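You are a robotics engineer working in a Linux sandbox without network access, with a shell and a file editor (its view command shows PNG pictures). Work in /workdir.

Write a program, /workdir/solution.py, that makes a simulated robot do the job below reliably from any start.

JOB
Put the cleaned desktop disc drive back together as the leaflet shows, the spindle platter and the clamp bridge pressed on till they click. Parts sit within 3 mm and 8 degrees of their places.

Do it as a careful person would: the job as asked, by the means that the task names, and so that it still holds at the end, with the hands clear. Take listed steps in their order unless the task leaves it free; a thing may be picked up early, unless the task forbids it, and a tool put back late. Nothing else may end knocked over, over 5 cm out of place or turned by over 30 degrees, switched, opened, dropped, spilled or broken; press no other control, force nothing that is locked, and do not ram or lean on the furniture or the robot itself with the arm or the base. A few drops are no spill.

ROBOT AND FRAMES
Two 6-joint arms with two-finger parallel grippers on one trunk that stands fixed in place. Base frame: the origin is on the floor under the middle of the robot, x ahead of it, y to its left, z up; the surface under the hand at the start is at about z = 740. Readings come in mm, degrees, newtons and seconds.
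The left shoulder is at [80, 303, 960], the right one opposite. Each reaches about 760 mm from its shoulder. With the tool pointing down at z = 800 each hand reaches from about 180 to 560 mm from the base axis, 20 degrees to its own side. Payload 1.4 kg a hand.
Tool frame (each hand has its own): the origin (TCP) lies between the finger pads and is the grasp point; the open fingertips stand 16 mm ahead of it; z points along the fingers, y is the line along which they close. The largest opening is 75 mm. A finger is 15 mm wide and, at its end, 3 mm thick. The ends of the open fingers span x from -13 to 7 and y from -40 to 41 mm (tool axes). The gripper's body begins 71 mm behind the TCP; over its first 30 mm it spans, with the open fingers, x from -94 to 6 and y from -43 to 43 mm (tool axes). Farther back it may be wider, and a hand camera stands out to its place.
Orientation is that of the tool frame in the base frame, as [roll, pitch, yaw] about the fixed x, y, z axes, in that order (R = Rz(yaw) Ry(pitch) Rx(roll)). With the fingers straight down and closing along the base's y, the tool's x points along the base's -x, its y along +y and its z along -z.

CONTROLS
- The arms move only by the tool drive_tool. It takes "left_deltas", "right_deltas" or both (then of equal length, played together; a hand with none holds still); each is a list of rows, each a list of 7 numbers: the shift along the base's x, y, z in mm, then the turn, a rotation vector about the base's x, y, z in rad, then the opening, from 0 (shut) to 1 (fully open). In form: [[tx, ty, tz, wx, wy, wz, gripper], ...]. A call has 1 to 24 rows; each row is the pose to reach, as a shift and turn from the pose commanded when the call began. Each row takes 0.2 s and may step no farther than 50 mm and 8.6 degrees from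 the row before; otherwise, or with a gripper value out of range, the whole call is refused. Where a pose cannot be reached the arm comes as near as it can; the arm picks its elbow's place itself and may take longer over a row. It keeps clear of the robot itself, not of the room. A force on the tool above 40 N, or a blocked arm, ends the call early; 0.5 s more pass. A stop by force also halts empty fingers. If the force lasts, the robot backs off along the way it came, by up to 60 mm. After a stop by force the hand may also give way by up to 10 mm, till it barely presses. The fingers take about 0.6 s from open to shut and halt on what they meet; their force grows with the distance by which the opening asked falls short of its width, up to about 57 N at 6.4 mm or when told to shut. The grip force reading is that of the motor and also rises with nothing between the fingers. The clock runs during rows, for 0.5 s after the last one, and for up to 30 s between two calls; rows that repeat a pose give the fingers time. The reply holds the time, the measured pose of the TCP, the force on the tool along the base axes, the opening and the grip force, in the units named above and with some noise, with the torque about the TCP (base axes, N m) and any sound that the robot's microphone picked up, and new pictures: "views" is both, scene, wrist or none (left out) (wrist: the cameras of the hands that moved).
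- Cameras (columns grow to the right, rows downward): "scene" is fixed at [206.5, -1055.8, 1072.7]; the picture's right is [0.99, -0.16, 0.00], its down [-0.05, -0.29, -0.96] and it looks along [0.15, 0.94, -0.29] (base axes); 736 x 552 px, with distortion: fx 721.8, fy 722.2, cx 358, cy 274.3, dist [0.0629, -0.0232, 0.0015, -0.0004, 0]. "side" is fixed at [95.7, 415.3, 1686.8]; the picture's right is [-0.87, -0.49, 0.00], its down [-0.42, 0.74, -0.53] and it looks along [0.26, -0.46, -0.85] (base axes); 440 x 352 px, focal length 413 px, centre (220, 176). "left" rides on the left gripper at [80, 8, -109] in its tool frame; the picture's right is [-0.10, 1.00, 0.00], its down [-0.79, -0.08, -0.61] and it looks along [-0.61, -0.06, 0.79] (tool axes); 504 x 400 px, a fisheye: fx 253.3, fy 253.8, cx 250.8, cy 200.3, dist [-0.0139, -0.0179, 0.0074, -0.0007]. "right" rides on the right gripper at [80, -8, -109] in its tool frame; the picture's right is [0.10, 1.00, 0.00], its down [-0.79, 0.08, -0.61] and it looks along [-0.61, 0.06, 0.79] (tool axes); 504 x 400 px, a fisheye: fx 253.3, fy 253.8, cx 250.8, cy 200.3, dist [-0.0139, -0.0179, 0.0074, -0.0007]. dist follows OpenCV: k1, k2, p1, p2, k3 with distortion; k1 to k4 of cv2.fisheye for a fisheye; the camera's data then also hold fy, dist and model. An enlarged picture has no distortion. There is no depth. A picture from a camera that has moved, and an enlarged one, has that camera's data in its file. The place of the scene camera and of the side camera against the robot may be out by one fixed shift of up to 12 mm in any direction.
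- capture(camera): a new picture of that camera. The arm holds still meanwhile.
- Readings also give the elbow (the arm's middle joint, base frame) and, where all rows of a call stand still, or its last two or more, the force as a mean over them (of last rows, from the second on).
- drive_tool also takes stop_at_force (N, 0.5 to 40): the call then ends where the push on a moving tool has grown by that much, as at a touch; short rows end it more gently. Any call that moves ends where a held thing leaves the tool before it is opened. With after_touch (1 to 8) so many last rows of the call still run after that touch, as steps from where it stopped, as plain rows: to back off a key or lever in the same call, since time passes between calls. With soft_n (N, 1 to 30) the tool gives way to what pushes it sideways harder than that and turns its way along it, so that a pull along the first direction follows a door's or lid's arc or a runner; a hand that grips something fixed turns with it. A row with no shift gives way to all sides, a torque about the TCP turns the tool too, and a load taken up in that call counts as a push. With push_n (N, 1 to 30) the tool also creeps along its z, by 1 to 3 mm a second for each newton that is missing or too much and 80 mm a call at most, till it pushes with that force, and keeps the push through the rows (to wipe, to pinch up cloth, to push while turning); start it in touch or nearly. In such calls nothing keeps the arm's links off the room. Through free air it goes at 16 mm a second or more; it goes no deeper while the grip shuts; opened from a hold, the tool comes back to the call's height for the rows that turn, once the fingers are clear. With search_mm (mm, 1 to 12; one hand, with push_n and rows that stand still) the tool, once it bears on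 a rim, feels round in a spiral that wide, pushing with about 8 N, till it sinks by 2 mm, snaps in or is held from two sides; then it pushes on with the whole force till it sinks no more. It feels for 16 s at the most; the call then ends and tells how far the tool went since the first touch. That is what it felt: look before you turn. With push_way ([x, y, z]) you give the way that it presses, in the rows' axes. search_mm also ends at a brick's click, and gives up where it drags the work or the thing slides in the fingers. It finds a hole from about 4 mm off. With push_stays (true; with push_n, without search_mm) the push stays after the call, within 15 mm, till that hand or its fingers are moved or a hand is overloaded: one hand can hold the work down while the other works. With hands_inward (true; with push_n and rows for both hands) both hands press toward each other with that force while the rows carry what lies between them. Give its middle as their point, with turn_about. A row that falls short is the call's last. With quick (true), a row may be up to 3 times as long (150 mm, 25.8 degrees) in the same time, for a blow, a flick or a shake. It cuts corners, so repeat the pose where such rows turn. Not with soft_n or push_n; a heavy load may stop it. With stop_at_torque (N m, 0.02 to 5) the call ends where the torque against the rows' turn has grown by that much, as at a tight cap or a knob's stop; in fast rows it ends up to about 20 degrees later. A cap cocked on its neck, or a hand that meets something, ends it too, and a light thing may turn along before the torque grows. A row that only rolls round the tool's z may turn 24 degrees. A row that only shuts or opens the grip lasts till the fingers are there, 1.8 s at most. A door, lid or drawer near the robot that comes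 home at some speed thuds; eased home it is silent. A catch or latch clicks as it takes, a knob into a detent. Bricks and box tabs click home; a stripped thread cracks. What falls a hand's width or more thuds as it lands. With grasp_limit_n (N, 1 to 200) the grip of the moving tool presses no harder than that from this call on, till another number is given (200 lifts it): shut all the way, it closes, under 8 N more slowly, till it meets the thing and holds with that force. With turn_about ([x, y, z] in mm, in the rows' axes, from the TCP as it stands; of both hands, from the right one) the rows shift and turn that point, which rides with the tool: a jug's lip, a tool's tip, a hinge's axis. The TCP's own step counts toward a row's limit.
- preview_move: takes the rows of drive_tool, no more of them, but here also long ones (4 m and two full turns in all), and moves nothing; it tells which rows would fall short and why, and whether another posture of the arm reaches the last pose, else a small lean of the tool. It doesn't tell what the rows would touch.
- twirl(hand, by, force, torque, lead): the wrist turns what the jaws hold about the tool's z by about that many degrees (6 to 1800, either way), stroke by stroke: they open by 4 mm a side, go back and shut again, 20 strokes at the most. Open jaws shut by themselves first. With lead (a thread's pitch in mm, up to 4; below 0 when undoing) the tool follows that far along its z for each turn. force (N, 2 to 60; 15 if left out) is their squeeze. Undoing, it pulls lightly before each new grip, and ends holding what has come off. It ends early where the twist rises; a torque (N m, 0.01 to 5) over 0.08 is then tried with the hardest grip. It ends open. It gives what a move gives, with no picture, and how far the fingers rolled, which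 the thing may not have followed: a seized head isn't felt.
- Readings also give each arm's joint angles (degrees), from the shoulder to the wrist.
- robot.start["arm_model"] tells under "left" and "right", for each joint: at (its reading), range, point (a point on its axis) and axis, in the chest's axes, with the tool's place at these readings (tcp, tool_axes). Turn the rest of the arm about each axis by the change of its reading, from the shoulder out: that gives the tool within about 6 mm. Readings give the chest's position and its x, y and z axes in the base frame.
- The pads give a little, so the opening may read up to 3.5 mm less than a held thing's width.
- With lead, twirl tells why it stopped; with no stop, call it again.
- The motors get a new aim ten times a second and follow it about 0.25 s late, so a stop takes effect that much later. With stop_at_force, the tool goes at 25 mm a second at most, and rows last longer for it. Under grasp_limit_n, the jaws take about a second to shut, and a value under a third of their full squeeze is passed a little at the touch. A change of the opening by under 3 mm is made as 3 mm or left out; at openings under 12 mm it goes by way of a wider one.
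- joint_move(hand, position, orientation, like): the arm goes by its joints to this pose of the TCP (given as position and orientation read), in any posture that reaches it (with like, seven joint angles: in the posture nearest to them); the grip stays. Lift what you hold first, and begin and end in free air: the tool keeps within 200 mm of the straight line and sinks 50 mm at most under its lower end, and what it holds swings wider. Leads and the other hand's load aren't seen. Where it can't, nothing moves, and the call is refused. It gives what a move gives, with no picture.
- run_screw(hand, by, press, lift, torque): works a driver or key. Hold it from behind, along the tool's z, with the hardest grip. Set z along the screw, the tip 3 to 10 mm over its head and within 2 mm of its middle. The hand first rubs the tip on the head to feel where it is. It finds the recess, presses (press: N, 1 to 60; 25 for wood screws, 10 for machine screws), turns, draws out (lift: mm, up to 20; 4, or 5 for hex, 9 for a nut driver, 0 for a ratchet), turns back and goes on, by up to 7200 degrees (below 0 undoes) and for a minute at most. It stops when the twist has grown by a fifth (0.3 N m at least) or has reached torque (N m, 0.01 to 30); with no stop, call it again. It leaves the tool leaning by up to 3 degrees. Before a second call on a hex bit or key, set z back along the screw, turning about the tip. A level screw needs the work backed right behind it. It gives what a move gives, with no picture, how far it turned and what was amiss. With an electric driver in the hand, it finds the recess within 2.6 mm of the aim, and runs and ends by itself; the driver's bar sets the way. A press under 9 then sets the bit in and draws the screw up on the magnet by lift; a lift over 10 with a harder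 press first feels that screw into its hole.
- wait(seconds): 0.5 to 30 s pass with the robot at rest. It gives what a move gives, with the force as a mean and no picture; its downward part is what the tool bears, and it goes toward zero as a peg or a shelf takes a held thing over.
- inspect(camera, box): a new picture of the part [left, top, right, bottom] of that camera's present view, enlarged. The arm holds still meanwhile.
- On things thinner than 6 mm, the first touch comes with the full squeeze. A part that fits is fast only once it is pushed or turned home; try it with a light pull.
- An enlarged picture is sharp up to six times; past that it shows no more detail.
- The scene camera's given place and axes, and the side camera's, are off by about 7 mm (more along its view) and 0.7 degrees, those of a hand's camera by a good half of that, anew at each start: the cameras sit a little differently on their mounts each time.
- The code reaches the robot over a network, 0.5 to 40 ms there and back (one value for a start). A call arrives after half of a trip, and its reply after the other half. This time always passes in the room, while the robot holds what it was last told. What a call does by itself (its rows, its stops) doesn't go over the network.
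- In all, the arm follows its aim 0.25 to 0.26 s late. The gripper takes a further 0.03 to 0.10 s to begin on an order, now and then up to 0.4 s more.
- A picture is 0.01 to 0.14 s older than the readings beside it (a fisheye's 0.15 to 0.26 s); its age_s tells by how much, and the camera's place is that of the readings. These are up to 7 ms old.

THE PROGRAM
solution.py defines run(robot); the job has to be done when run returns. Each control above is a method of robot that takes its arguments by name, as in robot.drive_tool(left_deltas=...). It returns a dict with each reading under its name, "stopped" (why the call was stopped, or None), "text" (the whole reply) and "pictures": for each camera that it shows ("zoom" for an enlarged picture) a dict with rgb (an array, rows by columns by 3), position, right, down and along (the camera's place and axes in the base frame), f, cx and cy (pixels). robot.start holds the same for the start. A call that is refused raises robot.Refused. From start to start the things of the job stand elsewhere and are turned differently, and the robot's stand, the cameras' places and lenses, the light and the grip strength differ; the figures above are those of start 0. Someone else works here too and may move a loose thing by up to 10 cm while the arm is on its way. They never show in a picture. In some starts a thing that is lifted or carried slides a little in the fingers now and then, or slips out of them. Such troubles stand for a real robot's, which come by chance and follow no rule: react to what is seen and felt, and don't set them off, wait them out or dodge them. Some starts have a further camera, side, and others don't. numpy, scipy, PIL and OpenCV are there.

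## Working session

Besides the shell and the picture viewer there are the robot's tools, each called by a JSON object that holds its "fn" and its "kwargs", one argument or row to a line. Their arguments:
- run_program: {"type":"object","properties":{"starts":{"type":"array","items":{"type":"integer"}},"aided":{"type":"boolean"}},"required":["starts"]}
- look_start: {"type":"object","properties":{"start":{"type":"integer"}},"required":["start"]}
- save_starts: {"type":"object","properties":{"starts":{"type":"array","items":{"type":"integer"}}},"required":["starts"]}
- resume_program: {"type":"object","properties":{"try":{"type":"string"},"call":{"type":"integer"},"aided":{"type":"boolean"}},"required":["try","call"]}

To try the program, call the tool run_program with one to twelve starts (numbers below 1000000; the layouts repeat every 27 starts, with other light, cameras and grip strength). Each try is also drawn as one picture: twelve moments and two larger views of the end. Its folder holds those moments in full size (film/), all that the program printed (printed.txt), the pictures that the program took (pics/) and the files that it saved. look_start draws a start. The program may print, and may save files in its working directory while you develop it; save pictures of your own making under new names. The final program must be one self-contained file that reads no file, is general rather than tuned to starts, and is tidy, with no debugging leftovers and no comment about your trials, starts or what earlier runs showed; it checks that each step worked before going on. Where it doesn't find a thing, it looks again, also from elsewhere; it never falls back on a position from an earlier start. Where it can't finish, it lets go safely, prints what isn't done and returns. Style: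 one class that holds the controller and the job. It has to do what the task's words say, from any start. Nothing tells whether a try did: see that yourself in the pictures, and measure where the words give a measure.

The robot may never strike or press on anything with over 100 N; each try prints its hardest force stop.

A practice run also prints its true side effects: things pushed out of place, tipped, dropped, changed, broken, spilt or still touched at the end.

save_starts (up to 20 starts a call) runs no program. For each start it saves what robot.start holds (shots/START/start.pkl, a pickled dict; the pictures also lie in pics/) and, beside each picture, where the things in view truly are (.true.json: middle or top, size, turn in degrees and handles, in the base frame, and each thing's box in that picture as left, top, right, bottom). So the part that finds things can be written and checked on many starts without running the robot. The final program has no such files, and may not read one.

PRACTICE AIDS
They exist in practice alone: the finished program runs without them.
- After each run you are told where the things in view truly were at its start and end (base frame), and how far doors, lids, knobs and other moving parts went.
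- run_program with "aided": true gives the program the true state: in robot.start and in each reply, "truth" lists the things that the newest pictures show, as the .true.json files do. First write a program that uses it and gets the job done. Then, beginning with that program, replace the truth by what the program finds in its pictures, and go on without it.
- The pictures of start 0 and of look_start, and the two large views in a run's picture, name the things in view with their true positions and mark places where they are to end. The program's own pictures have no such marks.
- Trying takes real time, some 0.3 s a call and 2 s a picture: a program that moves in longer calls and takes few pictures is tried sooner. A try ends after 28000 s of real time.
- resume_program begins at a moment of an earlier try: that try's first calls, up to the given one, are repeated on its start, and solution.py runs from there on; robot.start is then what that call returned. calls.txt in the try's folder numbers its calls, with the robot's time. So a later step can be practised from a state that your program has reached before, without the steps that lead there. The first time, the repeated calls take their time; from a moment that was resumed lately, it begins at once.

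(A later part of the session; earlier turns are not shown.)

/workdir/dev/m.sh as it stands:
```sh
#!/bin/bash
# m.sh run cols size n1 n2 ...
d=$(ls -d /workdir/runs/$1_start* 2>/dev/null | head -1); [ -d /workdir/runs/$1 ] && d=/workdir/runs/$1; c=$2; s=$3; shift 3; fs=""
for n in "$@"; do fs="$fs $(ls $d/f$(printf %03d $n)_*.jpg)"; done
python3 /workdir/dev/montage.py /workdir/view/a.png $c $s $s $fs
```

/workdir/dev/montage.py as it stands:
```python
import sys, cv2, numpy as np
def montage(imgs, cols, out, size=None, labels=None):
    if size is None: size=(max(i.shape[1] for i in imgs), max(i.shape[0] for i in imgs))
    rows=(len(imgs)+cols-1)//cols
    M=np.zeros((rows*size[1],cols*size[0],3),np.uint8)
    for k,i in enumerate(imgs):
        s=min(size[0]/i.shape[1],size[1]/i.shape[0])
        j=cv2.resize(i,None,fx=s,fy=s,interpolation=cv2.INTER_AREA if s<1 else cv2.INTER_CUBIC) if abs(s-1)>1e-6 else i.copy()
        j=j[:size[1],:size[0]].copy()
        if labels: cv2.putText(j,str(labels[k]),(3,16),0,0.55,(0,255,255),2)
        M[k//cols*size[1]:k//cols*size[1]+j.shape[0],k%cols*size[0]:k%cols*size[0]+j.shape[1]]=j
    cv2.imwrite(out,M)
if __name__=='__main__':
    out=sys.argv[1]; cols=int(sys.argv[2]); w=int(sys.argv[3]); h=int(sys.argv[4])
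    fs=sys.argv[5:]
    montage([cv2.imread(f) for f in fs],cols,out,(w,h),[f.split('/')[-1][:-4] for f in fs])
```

```bash
cd /workdir; export OMP_NUM_THREADS=1 OPENBLAS_NUM_THREADS=1; grep -A190 '== loader L20 w38 SEAT' runs/035_start57/log.txt | grep -v -E ' (deck|pickup) m=' | cut -c1-120 | sed -n '6,120p' | awk '/glide/{g=$0; next} {if(g)print g; g=""; print}'; dev/m.sh 035_start57 3 504 309 310 311
```

```text
   f327 l loader m=0.90 n=254 s=2.6 [-0.9 -0.5 -2.2] [-1.2  0.3  0. ]
   f328 l loader m=0.89 n=268 s=1.2 [-0.  -0.5 -0.5] [-0.3  0.   0.1]
  shut w 37.0 F 59.4
   f329 l loader m=0.90 n=260 s=0.2 [ 0.  -0.1 -0.1] [-0.2 -0.  -0. ]
  picked w 37.0 F 59.9 [ 0.   0.6 -0.6] [0.1 0.2 0.2]
   f330 l chassis m=0.96 n=103 s=10.3 [-2.2 -9.9  6.7] [2.6 2.1 2.2]
   f333 l loader m=0.88 n=268 s=0.3 [-0.1 -0.   0. ] [-0.   0.1 -0. ]
   f334 l loader m=0.90 n=256 s=0.4 [-0. -0. -0.] [-0. -0. -0.]
   f335 l chassis m=0.98 n=17 s=1.8 [ 0.4 -0.7  1. ] [ 0.3 -0.3 -0.1]
  offset [-1.5 -2.4 21.2  0.1  0.4 -0. ] [0.1, 0.4, -0.2]
  glide [ 1.  -0.3 -4.4]
   f338 l loader m=0.86 n=258 s=0.4 [-0.1 -0.   0. ] [-0.  0. -0.]
   f339 l chassis m=0.85 n=40 s=4.0 [0.4 4.6 1. ] [-0.8 -0.1 -1. ]
  offset [ 0.1 -0.4  6.1  0.4 -0.   0. ] [1.2, -0.4, 0.5]
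  bear 3.5 [-0.9, -0.1, 1.6] [-1.2  0.  -0.9]
  bear 1 [0.4, -0.2, -0.5] [-0.8 -1.4  0.5]
   f342 l loader m=0.88 n=256 s=1.7 [-0.  -0.1  0.2] [-0.4 -0.  -0.1]
   f343 l chassis m=0.85 n=74 s=3.8 [ 1.4  3.4 -0.4] [-0.5 -1.1 -0.9]
  offset [ 1.3 -1.9  4.  -0.3 -0.6 -0.5] [0.4, -0.2, -0.5]
   f346 l loader m=0.89 n=264 s=1.3 [-0.  -0.1  0.1] [-0.3 -0.  -0.1]
   f347 l loader m=0.89 n=258 s=1.1 [-0.  -0.1  0.1] [-0.2  0.  -0.1]
   f348 l chassis m=0.98 n=9 s=1.1 [-0.2 -0.1  0.7] [ 0.1 -0.1  0.1]
  offset [-0.3 -2.2 17.8 -0.   0.2  0.1] [-1.5, 1.0, -0.1]
  glide [ 0.2 -0.6 -4. ]
   f351 l loader m=0.86 n=260 s=0.9 [-0.1 -0.1  0.1] [-0.2  0.  -0.1]
   f352 l chassis m=0.86 n=44 s=4.0 [ 1.2  3.4 -0.8] [-0.8 -1.5 -0.9]
  offset [ 0.5 -1.3  6.8 -0.2  0.  -0. ] [0.1, 0.2, -1.4]
  bear 3.5 [0.3, -1.2, 2.5] [-1.6  0.  -1. ]
  bear 1 [0.3, -0.5, 0.2] [-0.7 -1.1  0.3]
   f355 l loader m=0.89 n=257 s=1.3 [-0.1 -0.1  0.2] [-0.2  0.  -0.1]
   f356 l chassis m=0.91 n=68 s=3.4 [ 0.4  3.3 -0.1] [-0.7 -0.8 -0.8]
  offset [-0.4 -2.2  4.1 -0.6 -0.4 -0.2] [0.3, -0.5, 0.2]
   f359 l loader m=0.89 n=261 s=0.9 [-0.1 -0.1  0.1] [-0.2 -0.  -0.1]
   f360 l loader m=0.89 n=260 s=0.8 [-0.  -0.1  0.1] [-0.2 -0.  -0.1]
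   f361 l chassis m=0.98 n=9 s=1.1 [0.  0.2 1. ] [ 0.1 -0.1  0.1]
  offset [-1.2 -3.8 19.2  0.1  0.  -0.1] [1.4, -0.4, -1.1]
  glide [ 0.7 -0.  -3.1]
   f364 l loader m=0.86 n=256 s=0.8 [-0.1 -0.1  0.1] [-0.1  0.  -0.1]
   f365 l chassis m=0.89 n=42 s=3.1 [0.8 3.6 1.2] [-0.7 -0.2 -1. ]
  offset [-0.8 -2.   7.3  0.2  0.  -0.1] [0.4, -0.7, -0.7]
  bear 3.5 [-0.1, -0.6, 1.6] [-1.3 -0.6 -0.9]
  bear 1 [-0.4, 1.3, 0.1] [-0.4 -0.9  0.5]
   f368 l loader m=0.89 n=254 s=1.3 [-0.  -0.1  0.2] [-0.3 -0.  -0.1]
   f369 l chassis m=0.90 n=72 s=3.2 [ 1.6  3.  -0.4] [-0.6 -0.8 -0.9]
  offset [ 1.3 -3.4  3.4 -0.8 -0.6 -0.7] [-0.4, 1.3, 0.1]
   f372 l loader m=0.90 n=257 s=1.3 [-0.1 -0.1  0.1] [-0.3 -0.  -0.1]
   f373 l loader m=0.89 n=256 s=1.3 [-0.  -0.1  0.1] [-0.3  0.  -0.1]
   f374 l chassis m=0.97 n=14 s=2.1 [0.6 3.  1. ] [ 0.3  0.5 -0.6]
  offset [-1.6  0.1 19.3  0.1 -0.1 -0. ] [1.4, -1.0, -0.6]
  glide [-0.1 -0.4 -3.3]
   f377 l loader m=0.86 n=259 s=1.1 [-0.1 -0.1  0.1] [-0.2  0.  -0.1]
   f378 l chassis m=0.87 n=40 s=3.2 [0.2 3.8 1.4] [-0.8 -0.2 -1.1]
  offset [-1.  -1.   7.3  0.1 -0.2 -0.3] [0.8, -0.4, 0.1]
  bear 3.5 [0.5, 0.0, 0.8] [ 0.3  1.5 -0.2]
  bear 1 [-1.6, 1.3, 0.5] [-1.1  1.3 -0.1]
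   f381 l loader m=0.88 n=258 s=1.8 [-0.1 -0.2  0.3] [-0.3  0.  -0.1]
   f382 l chassis m=0.93 n=71 s=3.0 [0.5 2.9 0.7] [-0.8 -0.7 -0.8]
  offset [-0.3 -3.2  4.8 -0.6  0.  -0.2] [-1.6, 1.3, 0.5]
   f385 l loader m=0.89 n=257 s=1.4 [-0.1 -0.2  0.1] [-0.3 -0.  -0.1]
   f386 l loader m=0.89 n=258 s=1.3 [-0.1 -0.2  0.1] [-0.3 -0.  -0.1]
   f387 l chassis m=0.99 n=28 s=2.0 [ 0.2 -0.5  1.2] [ 0.1 -1.1 -0.2]
  offset [ 0.8 -2.6 19.1  0.  -0.   0.1] [0.7, -0.1, -0.3]
  glide [-0.4  0.4 -3.2]
   f390 l loader m=0.85 n=259 s=1.4 [-0.1 -0.2  0.2] [-0.3  0.1 -0.1]
   f391 l chassis m=0.89 n=46 s=3.5 [1.1 3.2 0.6] [-0.7 -1.3 -1. ]
  offset [ 0.8 -2.5  7.4  0.   0.  -0.1] [-0.8, 0.7, -0.6]
  bear 3.5 [0.2, -1.4, 2.3] [-1.  -0.6 -0.5]
  bear 1 [0.0, 0.8, 1.7] [-0.5 -0.  -0.3]
   f394 l loader m=0.89 n=254 s=3.0 [-0.1 -0.2  0.4] [-0.5 -0.  -0.1]
   f395 l chassis m=0.91 n=75 s=2.5 [1.1 2.3 0.4] [-0.7 -0.6 -0.6]
  offset [ 0.9 -3.5  3.5 -0.6 -0.5 -0.3] [0.0, 0.8, 1.7]
   f398 l loader m=0.90 n=256 s=2.8 [-0.1 -0.2  0.3] [-0.6 -0.  -0.1]
   f399 l loader m=0.90 n=261 s=2.6 [-0.1 -0.2  0.3] [-0.5 -0.  -0.1]
   f400 l chassis m=0.96 n=34 s=2.0 [-0.1 -0.2  1.9] [ 0.6 -0.3  0.1]
  offset [ 1.3  1.  20.   0.3  0.1  0.1] [-0.8, -0.9, -0.2]
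```

View /workdir/view/a.png

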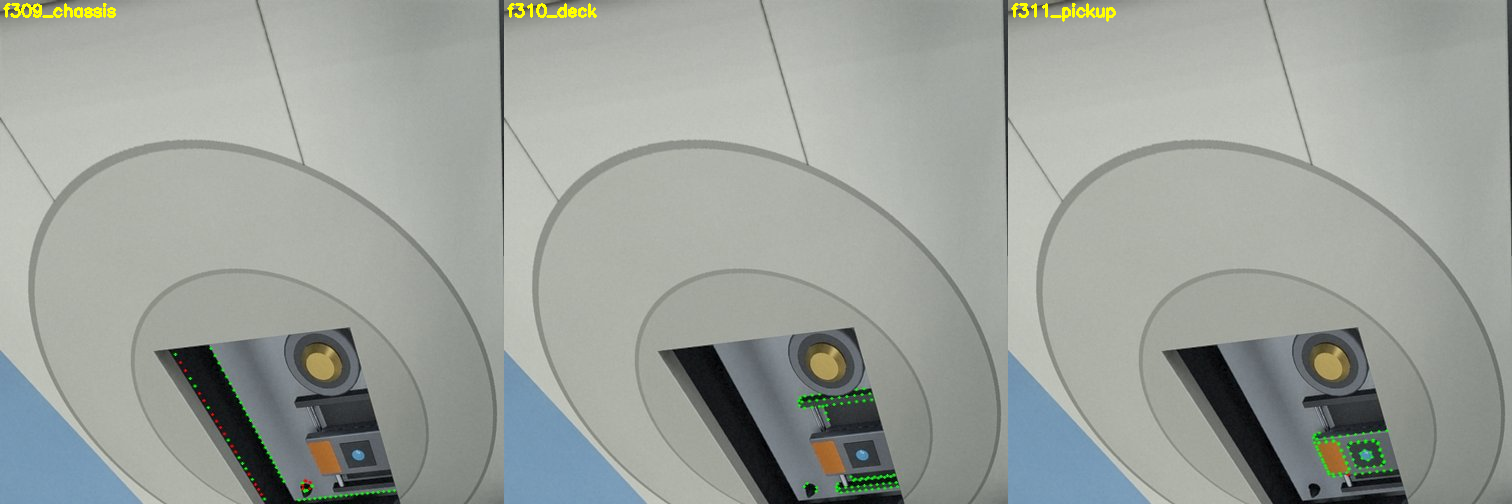

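```bash
cd /workdir; grep -A260 '== loader L20 w38 SEAT' runs/035_start57/log.txt | grep -E 'offset|seated|==' | cut -c1-120 | tail -12;  grep -A14 'f330 ' runs/035_start57/log.txt | cut -c1-120; grep -h -B3 'seated loader' runs/035_start*/log.txt | grep seated; for f in runs/035_start*/log.txt; do grep -B7 'seated loader' $f | grep offset | tail -1; done
```

```text
  offset [ 1.3  1.  20.   0.3  0.1  0.1] [-0.8, -0.9, -0.2]
  offset [ 0.8 -0.3  7.5 -0.2 -0.   0.1] [-0.7, 0.4, -0.3]
  offset [-0.2 -1.2  4.5 -1.1 -0.7 -0.3] [1.3, -1.6, 1.1]
  offset [-2.5 -2.5 19.7  0.1  0.1 -0.2] [1.2, -0.1, -0.8]
  offset [-0.8 -5.7  4.9  0.3  0.2  0.2] [0.7, -0.1, 0.4]
  offset [-0.7 -6.2  2.7 -1.  -0.2 -0.1] [-0.3, 0.6, 2.8]
  offset [ 0.8 -4.2 19.  -0.2  0.  -0.1] [0.9, -0.6, -1.0]
  offset [ 0.3 -4.2  6.7 -0.2 -0.   0. ] [-1.9, 2.5, -0.5]
  offset [-0.9  0.2  1.6 -0.2  0.1 -0.1] [0.9, 0.4, 0.4]
  seated loader [ 0.   0.6  1.3 -0.3  0.1 -0.2]
== bridge L0 w40 SEAT [0.1] t=720 real 1048 call 730
  offset [-1.9  0.1 15.8 -0.   0.   0.4] [0.1, -0.8, 0.0]
   f330 l chassis m=0.96 n=103 s=10.3 [-2.2 -9.9  6.7] [2.6 2.1 2.2]
   f331 l deck m=0.90 n=86 s=1.4 [ 1.2 -0.5  1.4] [ 0.1 -0.7  0. ]
   f332 l pickup m=0.96 n=72 s=1.0 [1.6 0.6 0.4] [ 0.2 -0.1  0.4]
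   f333 l loader m=0.88 n=268 s=0.3 [-0.1 -0.   0. ] [-0.   0.1 -0. ]
   f334 l loader m=0.90 n=256 s=0.4 [-0. -0. -0.] [-0. -0. -0.]
   f335 l chassis m=0.98 n=17 s=1.8 [ 0.4 -0.7  1. ] [ 0.3 -0.3 -0.1]
   f336 l deck m=0.96 n=50 s=2.8 [0.  0.3 0.6] [-1.  -0.8 -1. ]
   f337 l pickup m=0.96 n=54 s=1.4 [ 1.7  2.3 -1.4] [0.4 0.3 0.2]
  offset [-1.5 -2.4 21.2  0.1  0.4 -0. ] [0.1, 0.4, -0.2]
  glide [-0.6  2.   4.5]
  glide [0.6 0.  5. ]
  glide [-0.   0.8  3.1]
  glide [0.7 0.1 2.3]
  glide [ 0.3  0.5 -0.3]
  glide [ 0.   0.7 -2.1]
  seated loader [-0.3 -0.3  1.1  0.2 -0.3  0.1]
  seated loader [-0.9  0.6  1.2  0.   0.  -0.1]
  seated loader [ 0.   0.6  1.3 -0.3  0.1 -0.2]
  seated loader [-0.2 -0.2  1.  -0.   0.   0.1]
  seated loader [ 0.   0.3  0.9  0.1 -0.4  0.1]
  seated loader [-0.1 -1.2  2.4  0.5  0.5  0.3]
  seated loader [-0.4  0.   0.6  0.3  0.1 -0.2]
  seated loader [ 2.1  0.2  0.8 -0.  -0.1 -0.1]
  seated loader [ 0.7 -0.7  1.1 -0.3  0.5  0.4]
  seated loader [ 0.4 -0.3  0.5  0.1  0.7  0.3]
  offset [-0.5 -0.5  0.7  0.  -0.4  0. ] [1.2, 1.0, 0.7]
  offset [-0.9  0.4  1.8 -0.4  0.  -0.1] [-0.4, 0.0, 0.0]
  offset [-0.9  0.2  1.6 -0.2  0.1 -0.1] [0.9, 0.4, 0.4]
  offset [-0.1 -0.3  0.8 -0.1 -0.1  0.2] [1.1, -0.5, 0.0]
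  offset [ 0.3  0.   1.2 -0.  -0.3  0.3] [1.3, -0.6, -0.7]
  offset [ 0.3 -0.7  1.4  0.3  0.3 -0.1] [0.2, -0.7, 0.4]
  offset [-0.2  0.1  0.8 -0.   0.1 -0.1] [-0.3, -0.2, -0.1]
  offset [ 1.  -0.1  0.7  0.  -0.4  0.3] [-0.3, 0.1, 0.2]
  offset [ 0.7 -0.5  1.  -0.2  0.7  0.4] [-1.5, 0.7, 0.8]
  offset [ 0.5 -0.3  0.4  0.   0.3  0.3] [-0.7, 0.0, 0.8]
```

```bash
cd /workdir; f(){ grep -A$3 "$2" runs/035_start$1/log.txt | grep -v -E ' (chassis|board) m=' | cut -c1-110 | awk '/glide/{g=$0; next} {if(g)print g; g=""; print}' | awk 'NR>1&&/^==/{exit} {print}'; }; f 59 't=298 real' 120; f 68 't=260 real' 120; f 67 'f109 ' 12; f 63 'f105 ' 14
```

```text
== damper L0 w13 SEAT [1.2] t=298 real 530 call 283
   f155 l damper m=0.95 n=164 s=0.9 [-0.9  0.4 -0.9] [ 0.2  0.5 -0. ]
   f156 l damper m=0.87 n=181 s=0.7 [ 0.1  0.2 -0.8] [ 0.1  0.2 -0. ]
  shut w 8.0 F 29.2
   f157 l damper m=0.71 n=114 s=2.2 [ 0.4 -2.8 -1.4] [-5.2  0.4  0.5]
  picked w 8.0 F 29.6 [ 0.6 -1.3  0.1] [-0.4  0.1 -0.1]
   f160 l damper m=0.92 n=115 s=1.6 [ 0.3 -1.4 -1.6] [-4.6  0.3  0.6]
   f161 l damper m=0.93 n=114 s=1.4 [ 0.3 -1.3 -1.5] [-4.   0.4  0.8]
  offset [ -1.7   0.3  24.4   0.3  -0.5 155. ] [-1.3, -0.3, 0.4]
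  glide [-0.1 -0.1 -1.3]
   f164 l damper m=0.93 n=114 s=1.3 [ 0.3 -1.2 -1.5] [-3.5  0.2  0.9]
  offset [ -0.2  -0.1  16.7  -0.1  -0.4 155.3] [-0.5, -0.7, 1.3]
   f167 l damper m=0.93 n=114 s=1.2 [ 0.3 -1.1 -1.4] [-3.2  0.2  0.9]
   f168 l damper m=0.94 n=114 s=1.1 [ 0.3 -1.  -1.3] [-2.9  0.1  1. ]
  offset [  1.2   0.6  26.7  -0.7  -0.3 155.2] [-0.4, -0.4, 0.6]
  glide [-0.1  0.  -2.1]
   f171 l damper m=0.94 n=114 s=1.0 [ 0.3 -0.9 -1.2] [-2.6  0.   0.7]
  offset [ -0.1  -0.5  15.7  -0.2  -0.2 155.3] [-1.1, 0.0, 0.8]
   f174 l damper m=0.92 n=114 s=1.0 [ 0.3 -0.9 -1.2] [-2.4  0.1  1. ]
   f175 l damper m=0.92 n=114 s=0.9 [ 0.2 -0.8 -1.1] [-2.3  0.1  1. ]
  offset [ -0.7   0.4  27.4  -0.3  -0.4 155.3] [-0.3, -0.1, 0.7]
  glide [ 0.7 -0.8 -1.9]
   f178 l damper m=0.93 n=114 s=0.9 [ 0.2 -0.7 -1. ] [-2.1 -0.   1. ]
  offset [ -0.1  -0.4  15.7  -0.4  -0.1 155.6] [-0.5, -0.2, 2.6]
  bear 3.5 [2.6, -2.9, 1.0] [-0.1  1.3 -5.9]
  bear 1 [-1.5, 0.8, 0.8] [-0.   0.4 -4.7]
   f181 l damper m=0.89 n=134 s=1.0 [-0.  -0.2 -0.1] [-2.   0.7  0.5]
  offset [ -0.5  -0.4   3.8   0.1  -0.3 155.5] [-1.5, 0.8, 0.8]
   f186 l damper m=0.97 n=155 s=1.3 [-0.1 -0.4 -3.2] [-0.2 -0.   0. ]
  seated damper [ -0.3  -0.4   1.4   0.1  -0.6 155.4]
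== damper L20 w13 SEAT [1.0] t=260 real 518 call 259
   f146 l damper m=0.95 n=173 s=0.7 [ 0.3 -0.5 -0.8] [-0.1  0.4 -0. ]
   f147 l damper m=0.95 n=189 s=1.8 [-0.6 -1.3  0.2] [-0.3  0.1  0. ]
  shut w 8.4 F 22.2
   f148 l damper m=0.75 n=137 s=1.5 [-0.1 -0.9 -1.3] [-2.2  3.4 -3. ]
  picked w 8.4 F 22.9 [-0.1  0.3 -1.1] [-0.3  0.1 -0.2]
   f151 l damper m=0.80 n=144 s=2.2 [ 0.4 -1.1 -1.2] [-1.3  0.1 -1. ]
   f152 l damper m=0.84 n=144 s=1.3 [ 0.3 -1.1 -1. ] [-1.2  0.1 -1. ]
  offset [  -0.4    1.8   25.5   -0.1    0.3 -119.4] [0.0, 0.4, 1.2]
  glide [-0.8  0.6 -1.6]
   f155 l damper m=0.87 n=141 s=1.1 [ 0.2 -0.9 -0.8] [-1.3  0.7 -0.9]
  offset [   0.8   -0.5   16.5    0.1   -0.1 -119.5] [-0.6, 0.2, 1.6]
   f158 l damper m=0.83 n=141 s=0.9 [ 0.2 -0.8 -0.7] [-0.9  0.3 -0.7]
   f159 l damper m=0.83 n=143 s=0.8 [ 0.3 -0.9 -0.8] [-1.   0.1 -1. ]
  offset [  -1.1    0.5   24.6   -0.1    0.3 -119.4] [-0.4, 0.5, -0.1]
  glide [ 1.1 -0.5  0.5]
   f162 l damper m=0.82 n=143 s=0.7 [ 0.2 -0.8 -0.7] [-0.7  0.2 -1. ]
  offset [  -1.6    0.2   19.1   -0.3    0.3 -119.7] [-1.2, 1.5, 5.6]
   f165 l damper m=0.83 n=144 s=0.6 [ 0.2 -0.8 -0.7] [-0.7  0.2 -0.8]
   f166 l damper m=0.83 n=143 s=0.6 [ 0.2 -0.7 -0.6] [-0.6  0.1 -0.9]
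  offset [   2.     0.5   24.3   -0.1    0.1 -119.6] [0.5, 0.0, 0.2]
  glide [ 0.   0.1 -2.5]
   f169 l damper m=0.84 n=143 s=0.5 [ 0.2 -0.7 -0.6] [-0.5  0.2 -0.9]
  offset [   1.2   -0.6   15.6   -0.     0.  -119.6] [-0.2, 0.5, 2.9]
  bear 3.5 [-0.6, -0.7, 2.7] [-0.2  0.6 -0.6]
  bear 1 [0.4, 0.8, 1.9] [0.8 0.7 0.9]
   f172 l damper m=0.79 n=143 s=0.6 [-0.5  0.8  0.7] [-0.4  1.2  0.1]
  offset [   1.8   -0.3    1.5    0.4   -0.4 -119.7] [0.4, 0.8, 1.9]
   f177 l damper m=0.97 n=158 s=1.1 [ 0.5 -1.6 -1.3] [-0.6 -0.1 -0. ]
  seated damper [   1.    -0.1    0.9    0.     0.1 -119.7]
   f111 r damper m=0.71 n=151 s=1.8 [ 0.7  0.5 -0.8] [ 6.8 -1.8  1.8]
f111 Setback: the damper has slid in the fingers.
   f105 r damper m=0.34 n=150 s=6.9 [3.8 2.7 1.2] [  6.  -18.4  -0.2] REJECT
   f106 r damper m=0.38 n=151 s=4.9 [ 5.1  2.2 -0.3] [ 4.1 -7.  -0.5] REJECT
   f107 r damper m=0.26 n=148 s=7.8 [1.6 0.  2.5] [-6.9 18.9  0.2] REJECT
   f108 r damper m=0.97 n=175 s=0.6 [0.6 0.1 1.6] [ 0.2 -0.2 -0. ]
f108 Setback: the damper was not gripped well.
```

```bash
cd /workdir; ls; wc -l src/*.py
```

```text
dev
pics
runs
shots
solution.py
src
src_old_1
src_old_2
src_old_3
src_old_4
src_old_5
src_old_6
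start0
view
   210 src/a_geom.py
   175 src/b_parts.py
   200 src/c_fit.py
   177 src/d_arm.py
   121 src/e_space.py
    83 src/e_spot.py
   212 src/f_core.py
    89 src/g_move.py
   179 src/h_find.py
   150 src/i_plan.py
   207 src/j_handle.py
    98 src/k_job.py
  1901 total
```

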